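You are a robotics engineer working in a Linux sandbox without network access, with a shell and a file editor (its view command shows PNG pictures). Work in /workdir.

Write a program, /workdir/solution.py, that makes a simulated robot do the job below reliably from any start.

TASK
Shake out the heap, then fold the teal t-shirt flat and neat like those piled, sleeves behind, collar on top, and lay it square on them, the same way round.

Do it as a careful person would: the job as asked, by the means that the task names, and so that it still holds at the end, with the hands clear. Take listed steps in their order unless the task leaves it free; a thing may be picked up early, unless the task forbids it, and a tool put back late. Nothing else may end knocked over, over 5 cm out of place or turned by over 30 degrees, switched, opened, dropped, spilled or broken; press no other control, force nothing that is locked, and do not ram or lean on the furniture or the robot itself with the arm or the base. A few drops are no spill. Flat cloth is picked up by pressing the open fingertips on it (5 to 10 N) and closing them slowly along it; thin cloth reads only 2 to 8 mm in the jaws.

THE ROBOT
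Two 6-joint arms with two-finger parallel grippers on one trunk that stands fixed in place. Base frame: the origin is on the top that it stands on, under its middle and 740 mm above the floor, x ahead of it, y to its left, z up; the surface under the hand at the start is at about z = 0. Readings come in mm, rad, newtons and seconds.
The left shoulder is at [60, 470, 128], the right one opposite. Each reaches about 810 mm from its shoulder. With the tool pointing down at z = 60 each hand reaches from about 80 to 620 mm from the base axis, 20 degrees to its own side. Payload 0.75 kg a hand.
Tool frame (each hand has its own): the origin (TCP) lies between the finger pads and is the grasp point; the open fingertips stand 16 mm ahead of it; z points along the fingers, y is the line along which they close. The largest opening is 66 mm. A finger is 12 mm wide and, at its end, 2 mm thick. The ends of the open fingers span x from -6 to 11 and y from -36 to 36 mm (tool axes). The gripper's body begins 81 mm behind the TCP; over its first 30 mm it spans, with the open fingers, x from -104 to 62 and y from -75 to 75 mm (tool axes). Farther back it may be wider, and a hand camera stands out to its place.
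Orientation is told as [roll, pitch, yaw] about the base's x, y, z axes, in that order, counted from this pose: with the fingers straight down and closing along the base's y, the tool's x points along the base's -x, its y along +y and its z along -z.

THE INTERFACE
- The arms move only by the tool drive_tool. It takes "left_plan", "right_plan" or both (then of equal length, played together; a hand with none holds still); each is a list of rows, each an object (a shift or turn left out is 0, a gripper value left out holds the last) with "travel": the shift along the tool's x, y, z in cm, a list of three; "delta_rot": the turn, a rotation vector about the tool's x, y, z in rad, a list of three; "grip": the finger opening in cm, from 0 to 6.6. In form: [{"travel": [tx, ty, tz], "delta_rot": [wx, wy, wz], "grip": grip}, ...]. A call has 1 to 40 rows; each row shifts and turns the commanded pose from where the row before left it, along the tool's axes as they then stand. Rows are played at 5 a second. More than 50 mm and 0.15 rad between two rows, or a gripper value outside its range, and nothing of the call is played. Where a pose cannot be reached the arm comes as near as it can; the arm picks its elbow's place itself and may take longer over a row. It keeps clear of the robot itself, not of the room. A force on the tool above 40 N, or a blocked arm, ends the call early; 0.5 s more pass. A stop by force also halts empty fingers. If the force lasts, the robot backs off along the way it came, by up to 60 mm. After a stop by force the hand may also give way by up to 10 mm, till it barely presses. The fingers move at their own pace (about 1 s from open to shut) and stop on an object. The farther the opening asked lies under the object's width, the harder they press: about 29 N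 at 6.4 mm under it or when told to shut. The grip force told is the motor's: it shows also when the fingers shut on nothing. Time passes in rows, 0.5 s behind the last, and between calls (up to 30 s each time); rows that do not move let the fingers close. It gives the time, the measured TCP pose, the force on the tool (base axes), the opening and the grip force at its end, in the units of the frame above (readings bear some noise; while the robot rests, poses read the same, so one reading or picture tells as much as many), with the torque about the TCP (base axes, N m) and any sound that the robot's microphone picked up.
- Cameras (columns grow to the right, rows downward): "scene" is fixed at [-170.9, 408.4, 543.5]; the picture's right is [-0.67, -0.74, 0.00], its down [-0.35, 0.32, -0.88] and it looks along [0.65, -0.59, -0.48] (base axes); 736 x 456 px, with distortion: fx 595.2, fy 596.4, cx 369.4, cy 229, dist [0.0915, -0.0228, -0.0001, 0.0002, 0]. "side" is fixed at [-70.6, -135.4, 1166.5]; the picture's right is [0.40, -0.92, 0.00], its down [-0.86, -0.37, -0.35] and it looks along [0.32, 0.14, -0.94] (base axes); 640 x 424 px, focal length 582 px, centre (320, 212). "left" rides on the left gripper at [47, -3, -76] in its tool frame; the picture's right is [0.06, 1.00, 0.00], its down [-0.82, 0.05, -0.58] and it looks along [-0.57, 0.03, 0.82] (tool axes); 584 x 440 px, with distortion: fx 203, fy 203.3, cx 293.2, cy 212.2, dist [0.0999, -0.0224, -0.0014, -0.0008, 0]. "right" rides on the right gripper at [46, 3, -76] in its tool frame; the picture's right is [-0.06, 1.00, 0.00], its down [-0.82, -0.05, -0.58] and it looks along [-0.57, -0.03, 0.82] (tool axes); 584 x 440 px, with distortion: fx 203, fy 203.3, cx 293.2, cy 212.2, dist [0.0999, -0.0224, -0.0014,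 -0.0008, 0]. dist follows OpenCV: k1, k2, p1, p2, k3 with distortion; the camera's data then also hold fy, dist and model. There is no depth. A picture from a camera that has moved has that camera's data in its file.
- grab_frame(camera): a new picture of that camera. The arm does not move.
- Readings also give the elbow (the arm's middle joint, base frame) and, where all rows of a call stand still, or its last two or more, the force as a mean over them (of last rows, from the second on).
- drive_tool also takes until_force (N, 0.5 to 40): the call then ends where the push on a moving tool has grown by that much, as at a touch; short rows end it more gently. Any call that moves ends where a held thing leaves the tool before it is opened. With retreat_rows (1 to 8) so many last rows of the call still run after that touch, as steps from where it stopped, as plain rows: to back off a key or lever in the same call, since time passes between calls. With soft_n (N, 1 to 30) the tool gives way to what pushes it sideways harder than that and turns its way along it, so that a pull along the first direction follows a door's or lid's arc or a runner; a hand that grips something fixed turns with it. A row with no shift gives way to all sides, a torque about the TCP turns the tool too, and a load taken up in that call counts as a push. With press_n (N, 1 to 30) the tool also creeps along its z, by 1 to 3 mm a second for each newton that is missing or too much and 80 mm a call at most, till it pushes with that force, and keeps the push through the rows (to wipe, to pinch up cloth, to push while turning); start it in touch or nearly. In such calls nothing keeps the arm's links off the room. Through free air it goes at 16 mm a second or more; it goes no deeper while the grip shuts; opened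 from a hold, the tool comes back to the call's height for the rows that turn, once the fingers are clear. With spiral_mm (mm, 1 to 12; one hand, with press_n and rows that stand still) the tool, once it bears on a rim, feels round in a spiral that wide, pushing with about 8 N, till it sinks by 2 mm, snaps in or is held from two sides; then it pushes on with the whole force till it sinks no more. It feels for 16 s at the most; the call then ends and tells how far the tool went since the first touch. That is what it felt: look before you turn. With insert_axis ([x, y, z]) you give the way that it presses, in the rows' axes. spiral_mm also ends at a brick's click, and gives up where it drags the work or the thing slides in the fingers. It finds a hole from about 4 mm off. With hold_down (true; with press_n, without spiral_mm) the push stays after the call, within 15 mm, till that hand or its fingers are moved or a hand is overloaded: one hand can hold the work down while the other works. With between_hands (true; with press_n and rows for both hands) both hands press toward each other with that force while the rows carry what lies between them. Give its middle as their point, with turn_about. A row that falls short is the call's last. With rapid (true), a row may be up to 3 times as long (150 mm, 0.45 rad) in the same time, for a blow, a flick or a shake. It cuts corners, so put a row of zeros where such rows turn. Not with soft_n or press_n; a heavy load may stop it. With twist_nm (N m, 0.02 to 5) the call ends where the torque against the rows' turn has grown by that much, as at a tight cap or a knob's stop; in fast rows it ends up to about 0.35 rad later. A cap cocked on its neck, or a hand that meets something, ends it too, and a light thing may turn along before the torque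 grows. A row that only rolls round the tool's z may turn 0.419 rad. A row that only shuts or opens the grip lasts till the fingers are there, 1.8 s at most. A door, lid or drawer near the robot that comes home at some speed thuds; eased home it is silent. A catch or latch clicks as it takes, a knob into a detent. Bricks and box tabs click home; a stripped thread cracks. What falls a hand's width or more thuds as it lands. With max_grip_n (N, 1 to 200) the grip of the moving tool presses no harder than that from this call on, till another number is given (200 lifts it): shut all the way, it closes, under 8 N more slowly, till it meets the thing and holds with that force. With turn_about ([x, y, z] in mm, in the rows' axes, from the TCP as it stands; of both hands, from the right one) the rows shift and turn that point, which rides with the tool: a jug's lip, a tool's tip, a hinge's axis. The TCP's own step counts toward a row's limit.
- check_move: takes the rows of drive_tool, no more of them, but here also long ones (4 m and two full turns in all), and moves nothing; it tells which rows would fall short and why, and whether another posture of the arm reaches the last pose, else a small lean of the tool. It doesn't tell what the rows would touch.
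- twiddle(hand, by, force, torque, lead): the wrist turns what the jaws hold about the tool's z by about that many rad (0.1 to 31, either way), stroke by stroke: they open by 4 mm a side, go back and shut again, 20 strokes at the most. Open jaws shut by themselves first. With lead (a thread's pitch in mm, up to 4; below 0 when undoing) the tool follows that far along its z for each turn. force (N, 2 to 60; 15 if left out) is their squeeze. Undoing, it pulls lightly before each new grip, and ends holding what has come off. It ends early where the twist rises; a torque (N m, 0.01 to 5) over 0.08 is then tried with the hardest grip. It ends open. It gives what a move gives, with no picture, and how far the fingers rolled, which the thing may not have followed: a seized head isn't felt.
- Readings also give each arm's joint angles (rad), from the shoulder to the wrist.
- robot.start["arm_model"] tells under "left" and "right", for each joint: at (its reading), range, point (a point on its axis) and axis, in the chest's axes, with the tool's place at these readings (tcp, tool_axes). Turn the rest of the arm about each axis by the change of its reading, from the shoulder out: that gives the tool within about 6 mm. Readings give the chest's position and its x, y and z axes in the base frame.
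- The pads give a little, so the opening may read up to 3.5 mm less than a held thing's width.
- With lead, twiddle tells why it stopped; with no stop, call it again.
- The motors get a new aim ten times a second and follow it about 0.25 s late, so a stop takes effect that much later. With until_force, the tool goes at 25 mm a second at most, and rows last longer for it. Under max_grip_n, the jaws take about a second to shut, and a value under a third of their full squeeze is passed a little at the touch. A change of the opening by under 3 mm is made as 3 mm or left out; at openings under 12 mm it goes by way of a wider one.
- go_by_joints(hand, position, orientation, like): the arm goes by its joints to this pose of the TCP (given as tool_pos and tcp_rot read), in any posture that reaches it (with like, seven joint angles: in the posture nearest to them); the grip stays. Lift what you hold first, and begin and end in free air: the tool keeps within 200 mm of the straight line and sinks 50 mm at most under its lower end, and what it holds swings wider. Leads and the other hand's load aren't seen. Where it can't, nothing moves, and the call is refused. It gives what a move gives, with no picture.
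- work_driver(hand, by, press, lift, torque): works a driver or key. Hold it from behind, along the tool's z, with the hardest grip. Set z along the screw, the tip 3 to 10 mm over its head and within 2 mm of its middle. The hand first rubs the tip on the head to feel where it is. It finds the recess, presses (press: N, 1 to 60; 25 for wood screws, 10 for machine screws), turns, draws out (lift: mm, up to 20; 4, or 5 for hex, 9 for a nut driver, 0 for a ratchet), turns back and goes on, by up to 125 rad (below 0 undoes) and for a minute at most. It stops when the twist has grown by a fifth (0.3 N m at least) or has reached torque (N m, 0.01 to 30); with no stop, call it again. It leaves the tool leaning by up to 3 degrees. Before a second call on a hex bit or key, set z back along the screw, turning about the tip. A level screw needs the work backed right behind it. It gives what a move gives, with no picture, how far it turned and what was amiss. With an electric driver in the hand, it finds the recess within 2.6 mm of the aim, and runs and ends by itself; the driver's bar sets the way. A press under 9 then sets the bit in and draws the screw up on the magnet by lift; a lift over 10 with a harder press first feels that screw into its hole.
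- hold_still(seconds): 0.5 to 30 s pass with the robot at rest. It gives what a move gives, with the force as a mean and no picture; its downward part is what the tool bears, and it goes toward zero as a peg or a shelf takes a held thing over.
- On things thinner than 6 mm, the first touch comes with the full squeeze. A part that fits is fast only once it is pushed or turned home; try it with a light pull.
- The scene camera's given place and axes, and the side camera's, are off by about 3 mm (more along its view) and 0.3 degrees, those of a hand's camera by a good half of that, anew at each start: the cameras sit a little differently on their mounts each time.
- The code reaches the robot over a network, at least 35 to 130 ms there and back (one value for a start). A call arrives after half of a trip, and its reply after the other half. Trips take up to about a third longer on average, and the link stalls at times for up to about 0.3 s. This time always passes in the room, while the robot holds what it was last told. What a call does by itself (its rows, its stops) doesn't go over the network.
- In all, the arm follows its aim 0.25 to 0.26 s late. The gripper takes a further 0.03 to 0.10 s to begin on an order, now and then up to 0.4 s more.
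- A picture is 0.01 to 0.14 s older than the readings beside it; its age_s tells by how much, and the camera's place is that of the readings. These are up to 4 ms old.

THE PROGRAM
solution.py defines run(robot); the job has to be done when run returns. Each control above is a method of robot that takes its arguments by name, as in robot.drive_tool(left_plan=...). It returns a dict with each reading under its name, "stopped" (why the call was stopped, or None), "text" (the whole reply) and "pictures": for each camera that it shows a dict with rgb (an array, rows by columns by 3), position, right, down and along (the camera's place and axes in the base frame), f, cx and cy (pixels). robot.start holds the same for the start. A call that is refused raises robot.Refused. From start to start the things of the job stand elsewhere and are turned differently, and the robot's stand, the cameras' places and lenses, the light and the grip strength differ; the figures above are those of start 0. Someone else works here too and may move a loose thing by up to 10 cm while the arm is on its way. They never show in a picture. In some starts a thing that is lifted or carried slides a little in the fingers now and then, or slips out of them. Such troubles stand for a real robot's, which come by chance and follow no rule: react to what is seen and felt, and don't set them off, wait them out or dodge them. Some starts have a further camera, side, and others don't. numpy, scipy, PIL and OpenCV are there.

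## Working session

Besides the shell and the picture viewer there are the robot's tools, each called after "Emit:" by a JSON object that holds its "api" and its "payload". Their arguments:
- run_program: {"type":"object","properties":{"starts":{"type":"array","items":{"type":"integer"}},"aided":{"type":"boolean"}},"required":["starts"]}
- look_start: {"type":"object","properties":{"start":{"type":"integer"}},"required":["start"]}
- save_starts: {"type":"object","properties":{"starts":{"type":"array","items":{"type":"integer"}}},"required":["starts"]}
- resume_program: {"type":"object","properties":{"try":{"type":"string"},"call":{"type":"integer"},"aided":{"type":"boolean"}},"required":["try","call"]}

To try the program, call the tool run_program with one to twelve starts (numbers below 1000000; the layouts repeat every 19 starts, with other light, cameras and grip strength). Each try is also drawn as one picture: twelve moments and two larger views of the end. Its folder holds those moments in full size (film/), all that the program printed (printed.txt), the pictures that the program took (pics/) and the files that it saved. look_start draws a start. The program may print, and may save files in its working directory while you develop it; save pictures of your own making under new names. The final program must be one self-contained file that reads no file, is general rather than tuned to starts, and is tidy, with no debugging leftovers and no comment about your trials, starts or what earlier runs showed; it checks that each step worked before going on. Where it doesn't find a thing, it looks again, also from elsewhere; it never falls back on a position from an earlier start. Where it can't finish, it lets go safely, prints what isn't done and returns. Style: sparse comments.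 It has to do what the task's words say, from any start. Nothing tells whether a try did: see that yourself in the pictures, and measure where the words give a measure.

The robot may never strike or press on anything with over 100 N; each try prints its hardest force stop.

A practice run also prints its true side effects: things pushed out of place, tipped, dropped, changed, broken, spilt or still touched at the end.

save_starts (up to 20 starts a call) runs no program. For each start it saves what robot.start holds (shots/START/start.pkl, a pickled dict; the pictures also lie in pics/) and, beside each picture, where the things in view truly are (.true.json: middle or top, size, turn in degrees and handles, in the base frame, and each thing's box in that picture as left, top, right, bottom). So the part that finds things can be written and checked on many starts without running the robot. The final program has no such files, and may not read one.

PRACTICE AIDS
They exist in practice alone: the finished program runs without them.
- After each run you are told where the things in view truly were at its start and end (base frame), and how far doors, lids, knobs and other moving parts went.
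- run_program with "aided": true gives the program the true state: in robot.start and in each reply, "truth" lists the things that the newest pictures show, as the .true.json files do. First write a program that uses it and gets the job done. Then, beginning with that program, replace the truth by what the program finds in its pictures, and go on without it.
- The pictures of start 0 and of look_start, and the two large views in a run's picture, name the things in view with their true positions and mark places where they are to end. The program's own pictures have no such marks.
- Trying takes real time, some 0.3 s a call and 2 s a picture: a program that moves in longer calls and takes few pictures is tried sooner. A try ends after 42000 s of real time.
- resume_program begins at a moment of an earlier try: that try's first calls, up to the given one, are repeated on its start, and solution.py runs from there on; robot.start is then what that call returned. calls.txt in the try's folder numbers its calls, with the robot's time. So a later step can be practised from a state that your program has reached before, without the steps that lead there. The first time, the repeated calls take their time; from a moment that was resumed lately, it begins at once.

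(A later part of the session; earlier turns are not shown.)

View /workdir/v/a.png

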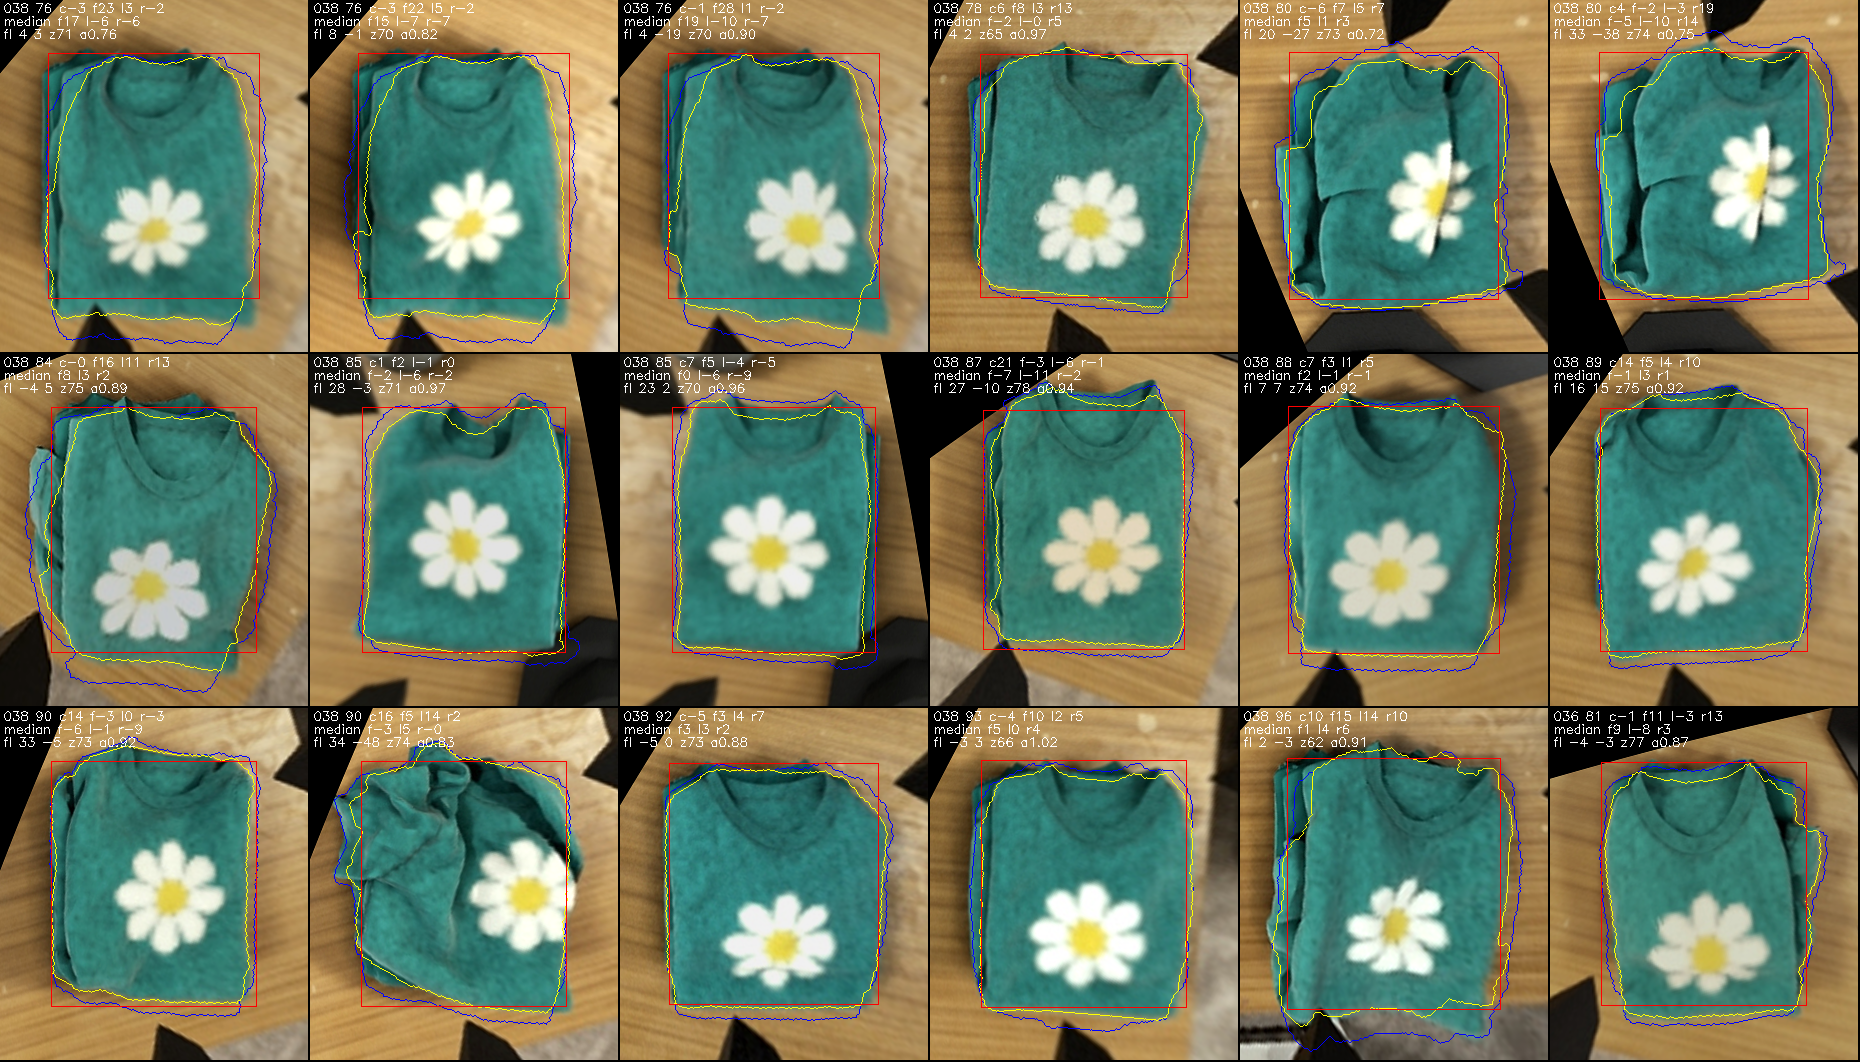

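```bash
cd /workdir && ls && wc -l src/*.py && cat mk.sh && cat src/job.py
```

```text
br.py
ce.py
cls.py
crop.py
cu.py
dv.py
ed.py
fake.py
fake2.py
fake3.py
fake4.py
fake5.py
fi.py
fin.py
fl.py
fv.py
ga.py
hm.py
hs.py
lay.py
lay2.py
lay3.py
lay4.py
lk.py
mast.py
mast2.py
mk.sh
mont.py
old
ort.py
p1.py
p2.py
p3.py
pics
piles.pkl
pk.py
pl.py
pv.py
queue.txt
raw.py
reg.py
reg2.py
reg3.py
rs.py
runs
se.py
seq.py
sh.py
shots
sl.py
solution.py
src
st.py
stack.py
start0
t1.py
t2.py
t3.py
t4.py
tables.pkl
util.py
v
wp.py
xv.py
   121 src/dbg.py
    11 src/e10.py
    13 src/e11.py
    15 src/e12.py
    19 src/e13.py
    17 src/e14.py
    20 src/e2.py
    15 src/e20.py
    68 src/e21.py
    22 src/e22.py
    31 src/e23.py
    16 src/e3.py
    18 src/e4.py
    39 src/e5.py
     6 src/e6.py
    10 src/e7.py
    11 src/e8.py
    11 src/e9.py
   907 src/job.py
   380 src/motion.py
   204 src/shapes.py
   325 src/vision.py
  2279 total
cd /workdir; cat src/motion.py src/vision.py src/shapes.py src/job.py src/dbg.py ${1:+src/$1.py} > solution.py; python -c "import solution"


LEANS = grid((-0.9, 0.9), (-0.9, 0.9), (13, 13))
LOOKOUTS = [(450, 200), (450, -250), (-100, 280), (-100, -280), (350, 520), (350, -520)]
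FOLD_GRIP = 58.0
SLEEVE_END = 315
ROUNDS = 30
STACKINGS = 4


class Grasp:
    """A wish to pinch the cloth at place, closing along a direction; spin is how the hand is to turn afterwards."""

    def __init__(self, place, closing, lean=UPRIGHT, opening=45.0, spin=0.0, leeway=0.6, force=9.0):
        self.place, self.closing, self.lean = place, closing, lean
        self.opening, self.spin, self.leeway, self.force = opening, spin, leeway, force


class Job:
    def __init__(self, robot):
        self.mover = Mover(robot)
        self.go = self.mover.go
        self.arms = self.left, self.right = self.mover.arms
        self.eyes = Eyes(self.mover)
        self.pile = self.sight = self.station = None
        self.twist, self.released = {}, []
        self.lays = self.spreads = self.refolds = self.stackings = 0

    # Looking

    def survey(self):
        views = self.eyes.calibrate()
        views += self.find_pile(views)
        self.table = depth_inside(table_top(views))
        self.sight = Sight(views, 4.0, self.pile)
        self.plan_station()

    def arm_for(self, *points):
        """The arm that reaches all these points most easily."""
        return min(self.arms, key=lambda arm: max(self.effort(arm, point) for point in points))

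    def effort(self, arm, point):
        """Grows from zero where a point on the table is far, behind the mast or close to the arm's base."""
        distance = arm.distance(point)
        past_mast = abs(perp(heading(arm.azimuth(point))) @ arm.shoulder[:2])
        behind = max(95 - past_mast, 0) * (distance > arm.distance((0, 0)) - 10)
        return 0.05 * abs(distance - 400) + max(distance - 590, 0) + 4 * behind + 4 * max(185 - distance, 0)

    def find_pile(self, views, known=None):
        """Find the pile where it is known or among the flowers in views, else look round. Returns the further views."""
        taken = []
        for spot in [None] + LOOKOUTS:
            if spot:
                views = self.eyes.look(spot, [self.arm_for(spot)])
                taken += views
            guesses = []
            for guess in (place for view in views for place in flowers(view, 42.0)):
                if all(norm(guess - other) > 70 for other in guesses):
                    guesses.append(guess)
            guesses.sort(key=lambda guess: fit_pile(views, at(guess, 42.0))[1])
            for guess in ([] if known is None or spot else [known]) + guesses[:2]:
                close = self.view_closely(guess)
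                taken += close
                flower = locate_flower(close, at(guess, 42.0))
                if flower is not None:
                    pile, cost = fit_pile(close, flower)
                    if cost < 22 and 190 < pile.length < 260 and 150 < pile.width < 215:
                        self.pile = pile
                        return taken
        raise Setback("the pile is not found")

    def view_closely(self, centre):
        arm = self.arm_for(centre)
        other = self.right if arm is self.left else self.left
        if norm(other.tip[:2] - centre) < 400:
            self.rest([other])
        return [view for back, swing in ((130, 0.3), (20, -0.25))
                for view in self.eyes.look(centre, [arm], 290.0, back, swing)]

    def pile_moved(self, sight):
        plain = morph(self.pile.footprint(), cv2.MORPH_ERODE, 14) & ~near(self.pile.flower, 75)
        return area(sight.wood & plain) > 400

    def observe(self, centre=None, height=3.0):
        """Look at the shirt until all of its outline has been seen."""
        if centre is None:
            centre = self.sight.points.mean(0) if len(self.sight.points) else self.station.place((200, 0))
        views = []
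        for back, swing in ((200, 0.0), (260, 0.4), (170, -0.3)):
            views += self.eyes.look(centre, back=back, swing=swing)
            self.sight = Sight(views, height, self.pile)
            if self.pile_moved(self.sight):
                self.find_pile(views)
                self.plan_station()
                self.sight = Sight(views, height, self.pile)
            if len(self.sight.points):
                centre = self.sight.points.mean(0)
                rim = (self.sight.depth < -6) & (self.sight.depth > -16) & (self.table > 0) & self.open_top()
                if area(morph(rim & ~self.sight.seen, cv2.MORPH_OPEN, 2)) < 150:
                    break
        if not len(self.sight.points):
            raise Unseen("the shirt is not seen on the table")
        return self.sight

    def open_top(self):
        """The map without the pile and the robot's feet."""
        taken = self.pile.footprint() | near((0, 0), 54)
        for arm in self.arms:
            x, y = arm.shoulder[:2]
            taken |= near((x, y), 105) | (abs(MAP_X - x + 140) < 110) & (abs(MAP_Y - y) < 55)
        return ~taken

    def plan_station(self):
        """Choose where the shirt is to be spread: clear of all things, and within reach for every fold."""
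        room = np.minimum(depth_inside(self.open_top()), depth_inside(~self.pile.footprint()) - 8)
        body = np.r_[SHIRT_OUTLINE, grid((50, 370), (-110, 110), (7, 5)), grid((-12, 20), (-172, 172), (2, 2))]

        def frame(x):
            return Frame(x[:2], x[2] / 300)

        def lying(x):
            points = frame(x).place(body)
            edge, top, free = sample(self.table, points), body[:, 0] > 365, sample(room, points).min()
            overhang, mast = max(10 - edge[top].min(), 0), np.linalg.norm(points, axis=1).min()
            return (3 * max(6 - free, 0) + 0.2 * max(30 - free, 0) + max(20 - edge[~top].min(), 0)
                    + 0.3 * overhang + 0.7 * max(overhang - 55, 0) + 4 * max(62 - mast, 0))

        def cost(x):
            return lying(x) + self.awkwardness(frame(x))

        guesses = [(x, y, 300 * angle) for angle in np.arange(-0.9, 0.91, 0.15)
                   for x, y in sorted(grid((20, 160), (-150, 150), (8, 13)), key=lambda p: lying((*p, 300 * angle)))[:16]]
        first = np.array(min(guesses, key=cost))
        best = minimize(cost, first, method="Nelder-Mead",
                        options=dict(initial_simplex=first + 15 * np.eye(4, 3), maxfev=120, xatol=1, fatol=0.2))
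        self.station = frame(best.x)

    def awkwardness(self, frame):
        """How hard it is for the arms to lay and fold a shirt that lies in frame."""
        cost = 0.0
        for (s, half, z), inward, forward, toe in (((-6, 160, 20), 0.42, 0.42, 0.7), ((4, 66, 3), 0.5, 0, 0)):
            poses = {}
            for arm in self.arms:
                tip = at(frame.place((s, half * arm.side)), z)
                lean = forward * frame.along - arm.side * inward * frame.across
                poses[arm] = tip, arm.axes_for(tip, frame.angle - arm.side * (np.pi / 2 + toe), lean)
                cost += 0.3 * max(arm.distance(tip) - 540, 0) + 0.3 * max(240 - arm.distance(tip), 0)
            cost += 2 * max(18 - self.mover.clearance(poses), 0)
        for arm in self.arms:
            cost += 0.4 * max(arm.distance(frame.place((424, 143 * arm.side))) - arm.reach(460) + 10, 0)
            cost += 0.1 * max(arm.distance(frame.place((360, 70 * arm.side))) - 600, 0)
            sleeve = frame.place([(330, 230 * arm.side), (330, -40 * arm.side)])
            cost += 0.1 * min(max(self.effort(a, point) for point in sleeve) for a in self.arms)
        return cost

    # Handling

    def raise_hand(self, arm):
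        """Take a hand up from the table: straight, or else by the way that leaves it the most room."""
        if arm.tip[2] > 135:
            return
        ways = sorted((at(heading(angle), 0.2) for angle in np.arange(8) * np.pi / 4),
                      key=lambda way: -self.mover.clearance({arm: (arm.tip + 50 * way, arm.pose()[1])}))
        for shift in [np.zeros(3)] + [70 * way for way in ways[:3]]:
            try:
                return self.go({arm: [dict(tip=arm.tip + shift), dict(tip=at(arm.tip + shift, 140))]})
            except Setback:
                continue
        raise Setback("a hand cannot be raised")

    def rest(self, arms):
        for arm in arms:
            self.raise_hand(arm)
        self.mover.travel({arm: dict(tip=arm.home, yaw=0.0, lean=UPRIGHT) for arm in arms})

    def floor_at(self, place):
        inside = abs(self.pile.coords(place)) < (self.pile.length / 2 + 10, self.pile.width / 2 + 10)
        return self.pile.height if inside.all() else 0.0

    def room_for(self, arm, tip, axes, opening, others):
        """The least gap from a hand at that pose to the robot, the table and the pile."""
        body = arm.balls(tip, axes)[1:]
        fingers = np.c_[tip + np.outer((1, -1), axes[:, 1]) * opening / 2, (2, 2)]
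        return min(self.mover.clearance({arm: (tip, axes), **others}), gap(fingers, arm.fixed),
                   arm.mast_gap(tip, axes, opening), (body[1:, 2] - body[1:, 3]).min(),
                   self.pile.gap(body if tip[2] > 20 else np.r_[body, fingers]) - 3)

    def unease(self, arm, tip, yaw, lean):
        """Above zero where a pose strains the arm or brings it close to the robot, the table or the pile."""
        axes = arm.axes_for(tip, yaw, lean)
        body, wrist = arm.balls(tip, axes), arm.elbow_and_wrist(tip, axes)[1]
        room = min(gap(body, arm.fixed), (body[2:, 2] - body[2:, 3]).min(), self.pile.gap(body[2:]))
        return (max(14 - room, 0) + 100 * max(arm.strain(tip, axes), 0) + 0.3 * max(120 - arm.distance(wrist), 0)
                + 60 * max(abs(arm.azimuth(wrist)) - 2.75, 0))

    def eased(self, paths):
        """The paths with each hand leaning as near to what is asked as its arm easily can."""
        result = {}
        for arm, path in paths.items():
            state, last, result[arm] = dict(tip=arm.tip, yaw=arm.yaw, lean=arm.lean), UPRIGHT, []
            for step in path:
                state.update({key: step[key] for key in state if key in step})
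                costs = np.linalg.norm(LEANS, axis=1) + 0.7 * np.linalg.norm(LEANS - last, axis=1)
                least = np.inf
                for k in np.argsort(costs):
                    if costs[k] >= least:
                        break
                    cost = costs[k] + 0.1 * self.unease(arm, state["tip"], state["yaw"], state["lean"] + LEANS[k])
                    if cost < least:
                        least, last = cost, LEANS[k]
                result[arm].append(dict(step, lean=state["lean"] + last))
        return result

    def carry(self, paths, **options):
        """Move the hands that hold cloth, and check that they still do."""
        self.go(self.eased(paths), **options)
        self.check_hold(paths)

    def plan_grasps(self, grasps):
        """For each grasp the yaw and lean that keep the hand clear and its fingertips level; and the cost of all."""
        poses, plans, total = {}, {}, 0.0
        for arm, grasp in grasps.items():
            tip, middle = at(grasp.place, self.floor_at(grasp.place)), arm.azimuth(grasp.place) - grasp.spin / 2
            options = []
            for swerve, tilt in grid((-grasp.leeway, grasp.leeway), (-0.5, 0.5), (7, 5)):
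                for offset in wrap(bearing(grasp.closing) + swerve - middle + np.array([np.pi, -np.pi]) / 2):
                    if abs(offset) + abs(grasp.spin) / 2 > 2.8:
                        continue
                    yaw = middle + offset
                    lean = grasp.lean + tilt * heading(yaw)
                    axes = arm.axes_for(tip, yaw, lean)
                    room = self.room_for(arm, tip, axes, grasp.opening, poses)
                    cost = (25 * abs(swerve) + 30 * abs(tilt) + 6 * abs(offset) + 100 * abs(axes[2, 1])
                            + 3 * max(14 - room, 0) + 200 * (room < 2) + 500 * max(arm.strain(tip, axes), 0))
                    options.append((cost, dict(yaw=yaw, lean=lean, grip=grasp.opening), axes))
            if not options:
                return None, np.inf
            cost, plans[arm], axes = min(options, key=lambda option: option[0])
            poses[arm], total = (tip, axes), total + cost
        return plans, total

    def pinch(self, grasps):
        """Press the open fingers on the cloth and shut them, a little farther in if they stay empty."""
        plans, cost = self.plan_grasps(grasps)
        if cost > 200:
            raise Setback("no room for a hand")
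        goals = {arm: dict(tip=arm.home, yaw=0.0, lean=UPRIGHT) for arm in self.arms}
        goals.update({arm: dict(plans[arm], tip=at(grasp.place, self.floor_at(grasp.place) + 135))
                      for arm, grasp in grasps.items()})
        self.mover.travel(goals)
        before = self.sight
        closer = Sight(before.views + self.eyes.glance(list(grasps)), before.height, before.pile)
        lost = {arm: max(sample(before.depth - closer.depth, grasp.place) - 7, 0) for arm, grasp in grasps.items()}
        if area(closer.wood & ~before.wood & (before.depth > 14)) > 3500 or max(lost.values()) > 35:
            raise Setback("the shirt has been moved")
        for deeper, harder in ((0, 0), (8, 2), (22, 4)):
            empty = [arm for arm in grasps if not arm.holds()]
            if not empty:
                return
            if deeper:
                self.go({arm: [dict(plans[arm], tip=at(arm.tip, self.floor_at(arm.tip[:2]) + 60))] for arm in empty})
            self.press_and_shut({arm: closer.inward(grasps[arm].place, lost[arm] + deeper) for arm in empty},
                                grasps[empty[0]].force + harder)
        self.check_hold(grasps)

    def press_and_shut(self, spots, force):
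        self.go({arm: [dict(tip=at(spot, self.floor_at(spot) + 40), speed=170)] for arm, spot in spots.items()})
        self.mover.settle(spots, (-5, 9))
        touch, sink, give = {}, {}, {}
        for arm, spot in spots.items():
            if norm(arm.true_tip()[:2] - spot) > 30:
< truncated lines 361-710 >
...le.width + self.limit(35)
                or widths.max() > self.limit(8) or widths.min() < -self.limit(36)):
            raise Spoilt("the sides are not folded evenly")
        return Frame(strip.place((borders(coords[:, ::-1], -70, 70)[0], 0)), strip.angle)

    def end_grasp(self, strip, arm):
        """A grasp on the strip's hem end, moved to its corner where the mast is in the way."""
        coords = strip.coords(self.sight.points)
        edge = borders(coords, 15, 50)[int(arm.side > 0)]
        options = []
        for inset, up, slant, opening in ((24, 4, 0, 45), (18, 6, 0.3, 40), (13, 8, 0.55, 40), (8, 10, 0.8, 40),
                                          (7, 13, 1.2, 36), (3, 22, 1.2, 32), (3, 32, 1.2, 32)):
            v, closing = edge - inset * arm.side, heading(strip.angle - arm.side * slant)
            spot = strip.place((borders(coords[:, ::-1], v - 9, v + 9)[0] + up, v))
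            grasp = Grasp(spot, closing, -0.5 * arm.side * perp(closing), opening, leeway=0.2)
            options.append((max(self.plan_grasps({arm: grasp})[1], 50) + up, grasp))
        return min(options, key=lambda option: option[0])[1]

    def fold_half(self, frame, length):
        """Fold the hem up to the collar; returns the frame of the packet that this should give."""
        strip = self.strip_frame(frame)
        grasps = {arm: self.end_grasp(strip, arm) for arm in self.arms}
        grips = [strip.coords(grasps[arm].place)[1] for arm in self.arms]
        half = min((grips[0] - grips[1]) / 2, 76)
        offset = np.mean(grips) - borders(strip.coords(self.sight.points), 15, 50).mean()
        self.take_pair(grasps)

        def beside(points, forward=0.0):
            return self.abreast(Frame(strip.place((0, offset)), strip.angle), half, points, 0.5, forward)

        collar = SHIRT_LENGTH - 10
        while collar > 310 and (sample(self.table, strip.place((collar, 0))) < 15 or
                                any(arm.distance(strip.place((collar - 48, half * arm.side))) > 675 for arm in self.arms)):
            collar -= 5
        # Lifting the hem steeply draws the collar in, to where it lies on the table and within reach.
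        lift = 158 + 1.15 * (378 - collar)
        top = collar - 245
        self.carry(beside([(25, 60), (45, lift), ((45 + top) / 2, max(lift, 145)), (top, 170)]), speed=150)
        coords = strip.coords(Sight(self.eyes.glance(self.arms), 4.0, self.pile).points)
        coords = coords[(abs(coords[:, 1]) < 130) & (coords[:, 0] > collar - 140)]
        if len(coords) > 500 and abs(coords[:, 0].max() - collar) < 65:
            collar = np.mean([extreme(coords[coords[:, 1] * side > 20], (1, 0))[0] + 2 for side in (1, -1)])
            strip = Frame(strip.place((0, np.clip(borders(coords, collar - 85, collar - 35).mean(), -20, 20))), strip.angle)
        end = collar - 2 * length + 392
        self.carry(chain(beside([(end - 115, 155), (end - 50, 100)], -0.15), beside([(end - 12, 50), (end, 28)], -0.3)),
                   speed=170)
        self.release({arm: strip.along for arm in self.arms})
        return Frame(strip.place((collar - length, 0)), strip.angle)

    def packet_frame(self, guess):
        """Check the packet that lies at about guess. Its frame starts at the middle of its fold and points to the collar."""
        coords = guess.coords(self.observe(guess.place((110, 0)), 12.0).points)
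        fold = borders(coords[:, ::-1], -50, 50)[0]
        low, high = (guess.place((fold + s, borders(coords, fold + s - 25, fold + s + 25).mean())) for s in (40, 150))
        angle = guess.angle + wrap(bearing(high - low) - guess.angle) / 2
        packet = Frame(low - 40 * heading(angle), angle)
        size = np.ptp(packet.coords(self.sight.points), axis=0)
        if (abs(size - (self.pile.length - 3, self.pile.width + 3)).max() > self.limit(19)
                or area(self.sight.cloth) < 0.8 * size.prod() or self.face_up()):
            raise Spoilt("the folded shirt is not square or not of the pile's size")
        return packet

    # Stacking

    def aim(self):
        """Where the packet is to lie: square on the pile, but clear of the arms' bases."""
        shift = np.zeros(2)
        for arm in self.arms:
            nearest = min(map(arm.distance, self.pile.corners()))
            shift += unit(self.pile.origin - arm.shoulder[:2]) * np.clip(120 - nearest, 0, 10)
        return Frame(self.pile.place((self.pile.length / 2, 0)) + shift, self.pile.angle)

    def flipping(self, packet):
        """Paths on which both hands take the packet by its fold to hang before the pile, and then lay it on."""
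        aim, top = self.aim(), self.pile.height
        aim = Frame(aim.origin, packet.angle + wrap(aim.angle - packet.angle))
        lift = self.abreast(packet, FOLD_GRIP, [(15, 75), (35, 140), (60, 200), (80, 260), (80, top + 255)])
        swing = self.swing_to(Frame(packet.place((80, 0)), packet.angle), FOLD_GRIP,
                              Frame(aim.place((-239, 0)), aim.angle), FOLD_GRIP, (top + 255, top + 255))
        lower = chain(self.abreast(aim, FOLD_GRIP, [(-239, top + 203), (-209, top + 190), (-152, top + 154)]),
                      self.abreast(aim, FOLD_GRIP, [(-94, top + 99)], 0.5, -0.15),
                      self.abreast(aim, FOLD_GRIP, [(-47, top + 44), (-21, top + 18)], 0.5, -0.3))
        return chain(lift, swing), lower

    def both_can_stack(self, packet):
        self.twist = {arm: -arm.side * np.pi / 2 for arm in self.arms}
        paths = self.eased(chain(*self.flipping(packet)))
        return abs(wrap(self.pile.angle - packet.angle)) < 1.6 and self.mover.allows(paths) and all(
            self.unease(arm, step["tip"], step["yaw"], step["lean"]) < 6 and norm(step["tip"][:2]) > 110
            and arm.distance(step["tip"]) < arm.reach(step["tip"][2]) + 5 for arm, path in paths.items() for step in path)

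    def check_pile(self, arms):
        if self.pile_moved(Sight(self.eyes.glance(arms), 4.0)):
            raise Spoilt("the pile has been moved")

    def stack_with_both(self, packet):
        """Lift the packet by both ends of its fold and lay it face up on the pile."""
        self.take_pair({arm: Grasp(packet.place((10, FOLD_GRIP * arm.side)), packet.along, -0.5 * arm.side * packet.across,
                                   48.0, wrap(self.pile.angle - packet.angle), 0.2, 12.0) for arm in self.arms})
        bring, lower = self.flipping(packet)
        self.carry(chain(bring, {arm: [dict(rows=3)] for arm in self.arms}), speed=150)
        self.check_pile(self.arms)
        self.carry(lower, speed=120)
        self.release({arm: self.pile.along for arm in self.arms})

    def stack_with_one(self, packet):
        """Lift the packet by the middle of its fold and lay it face up on the pile."""
        aim, spot = self.aim(), packet.place((23, 0))
        path = [dict(tip=at(aim.place((s, 0)), self.pile.height + z), lean=-lean * aim.along)
                for s, z, lean in ((-266, 260, 0), (-266, 185, 0), (-221, 175, 0), (-161, 140, 0.1), (-106, 90, 0.3),
                                   (-61, 40, 0.6), (-36, 16, 0.6))]
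        arm = self.arm_for(spot, path[-1]["tip"], aim.place((-180, 0)))
        drift = arm.azimuth(path[-1]["tip"]) - arm.azimuth(spot)
        spin = wrap(aim.angle - packet.angle - drift)
        # A deep pinch raises a ridge that keeps the hanging packet flat.
        self.pinch({arm: Grasp(spot, packet.along, opening=OPEN, spin=spin, leeway=0.0)})
        self.carry({arm: [dict(tip=at(packet.place((s, 0)), z)) for s, z in ((30, 75), (55, 130), (85, 180), (130, 290))]},
                   speed=150)
        self.carry({arm: arm.route(path[0]["tip"], yaw=arm.yaw + drift + spin, lean=UPRIGHT) + [dict(rows=3)]}, speed=150)
        self.check_pile([arm])
        self.carry({arm: path[1:]}, speed=120)
        self.release({arm: aim.along}, 30)

    def smooth(self, spots):
        """At each spot along the pile's middle, set the fingertips down and part them to flatten the cloth."""
        arm = self.arm_for(*(self.pile.place((s, 0)) for s in spots))
        for s in spots:
            place = self.pile.place((s, 0))
            plans, cost = self.plan_grasps({arm: Grasp(place, self.pile.across, opening=12.0, leeway=0.15)})
            if cost > 200:
                continue
            self.mover.travel({arm: dict(plans[arm], tip=at(place, 140))})
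            self.go({arm: [dict(tip=at(place, self.pile.height + 8), speed=90)]})
            for _ in range(6):
                if arm.force[2] > 6:
                    break
                self.go({arm: [dict(tip=arm.tip - [0, 0, 3])]})
            self.go({arm: [dict(grip=OPEN, rows=7), dict(tip=at(place, 140))]})

    def stack(self, guess, both):
        packet = self.packet_frame(guess)
        self.find_pile(self.sight.views, self.pile.flower)
        if both and self.both_can_stack(packet):
            self.stack_with_both(packet)
        else:
            self.stack_with_one(packet)
            attempt(lambda: self.smooth((-20, -65, -80)))
        self.stackings += 1

    def faults(self):
        """Look at the shirt on the pile. Returns whether one lies there, and what is amiss with it."""
        pile = self.pile
        views = self.view_closely(pile.origin) + self.eyes.look(pile.origin, [self.arm_for(pile.origin)], 250.0, 40.0, 0.3)
        self.sight = Sight(views, pile.height + 2)
        flower = locate_flower(views, at(pile.flower, pile.height + 28))
        if flower is None:
            return True, ["its front does not show"]
        if flower[2] < pile.height + 10:
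            return False, ["it is not on the pile"]
        beyond = abs(pile.coords(MAP_XY[self.sight.cloth & near(pile.origin, 260)])) - (pile.length / 2, pile.width / 2)
        shift = pile.coords(flower[:2]) - pile.coords(pile.flower)
        checks = {"it hangs over the pile's edge": beyond.max(initial=0) > 25,
                  "it lies off the pile's middle": (abs(shift) > (26, 20)).any(),
                  "its front is pleated": flower_area(views, flower) < 0.86 * pile.flower_area}
        return True, [fault for fault, found in checks.items() if found]

    def take_off(self):
        """Take the shirt off the pile and lay it on the table; lifted by a shoulder, it falls open."""
        spots = self.pile.place(grid((25 - self.pile.length / 2, self.pile.length / 2 - 35), (-45, 45), (2, 2)))
        arm, spot = min(((arm, spot) for arm in self.arms for spot in spots),
                        key=lambda option: self.effort(*option) + 0.2 * self.pile.coords(option[1])[0])
        self.pinch({arm: Grasp(spot, self.pile.along, leeway=1.5)})
        self.carry({arm: [dict(tip=at(spot, 380))]})
        self.lay_from(arm)

    # The whole job

    def recover(self):
        """After a setback, put down what is still held and get the hands up."""
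        holding = [arm for arm in self.arms if arm.holds() and arm.tip[2] > 120]
        try:
            if len(holding) == 1:
                self.let_go([arm for arm in self.arms if arm not in holding])
                self.rest([arm for arm in self.arms if arm not in holding])
                self.lay_from(holding[0])
            elif holding:
                bar = Frame((self.left.tip + self.right.tip)[:2] / 2, bearing(perp(self.right.tip - self.left.tip)))
                half, height = norm(self.left.tip - self.right.tip) / 2, self.left.tip[2]
                goal = Frame(self.station.place((180, 0)), self.station.angle)
                self.carry(chain(self.swing_to(bar, half, goal, half, (height, height)), self.abreast(goal, half, [(-80, 80)])))
        except Setback as setback:
            print(setback)
        self.let_go(self.arms)

    def let_go(self, arms):
        self.go({arm: [dict(grip=max(arm.grip, 40), rows=3)] for arm in arms})
        for arm in arms:
            self.raise_hand(arm)

    def insist(self, step, look=lambda: None):
        """Do a step; after a setback, let go, look again and do it anew."""
        for tries_left in (2, 1, 0):
            try:
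                return step()
            except Setback as setback:
                if isinstance(setback, Spoilt) or not tries_left:
                    raise
                print(setback)
                self.recover()
                look()

    def face_up(self):
        return area(self.sight.white & self.sight.cloth) > 1000

    def fold_and_stack(self, frame):
        frame = self.fold_sides(frame)
        both = self.both_can_stack(Frame(frame.place((190, 0)), frame.angle))
        packet = self.insist(lambda: self.fold_half(frame, self.pile.length - 12 * both),
                             lambda: self.observe(frame.place((220, 0)), 5.0))
        self.insist(lambda: self.stack(packet, both))

    def review(self):
        """True if the shirt is to stay on the pile as it lies; else it is taken off."""
        there, faults = self.insist(self.faults)
        if not there:
            self.sight = Sight([view for spot in LOOKOUTS for view in self.eyes.look(spot, [self.arm_for(spot)])], 4.0, self.pile)
            return False
        if faults:
            print("The shirt on the pile is not neat:", "; ".join(faults))
            if self.stackings < STACKINGS:
                self.take_off()
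                return False
        return True

    def advance(self):
        """Look at the shirt and do what comes next. True once it is to stay on the pile."""
        try:
            self.observe()
        except Unseen:
            return self.review()
        frame, hem = self.shirt_frame(), self.find_hem()
        if frame and not self.face_up() and (self.sleeves_out(frame) or self.lays > 1 or not hem):
            self.lays = self.spreads = 0
            try:
                self.fold_and_stack(frame)
            except Setback:
                self.refolds += 1
                raise
            return self.review()
        self.lays += 1
        if hem and self.face_up() and area(self.sight.cloth) > 100000 and self.station.coords(hem[self.left].place)[0] < 120:
            self.lays = 1
            self.turn_over(hem)
        elif hem and self.lays < 5:
            self.lay_flat(hem)
        else:
            self.lays = 0
            self.spread()
            self.spreads += 1
        return False


def chain(*paths):
    return {arm: [step for path in paths for step in path[arm]] for arm in paths[0]}


def run(robot):
    job = Job(robot)
    for _ in range(ROUNDS):
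        try:
            if job.station is None:
                job.survey()
            if job.advance():
                break
        except (Setback, ValueError, IndexError) as setback:
            print(setback)
            attempt(job.recover)
    else:
        print("Not done: the shirt does not lie neatly folded on the pile.")
    attempt(lambda: job.rest(job.arms))


def attempt(step):
    try:
        step()
    except Setback as setback:
        print(setback)
```

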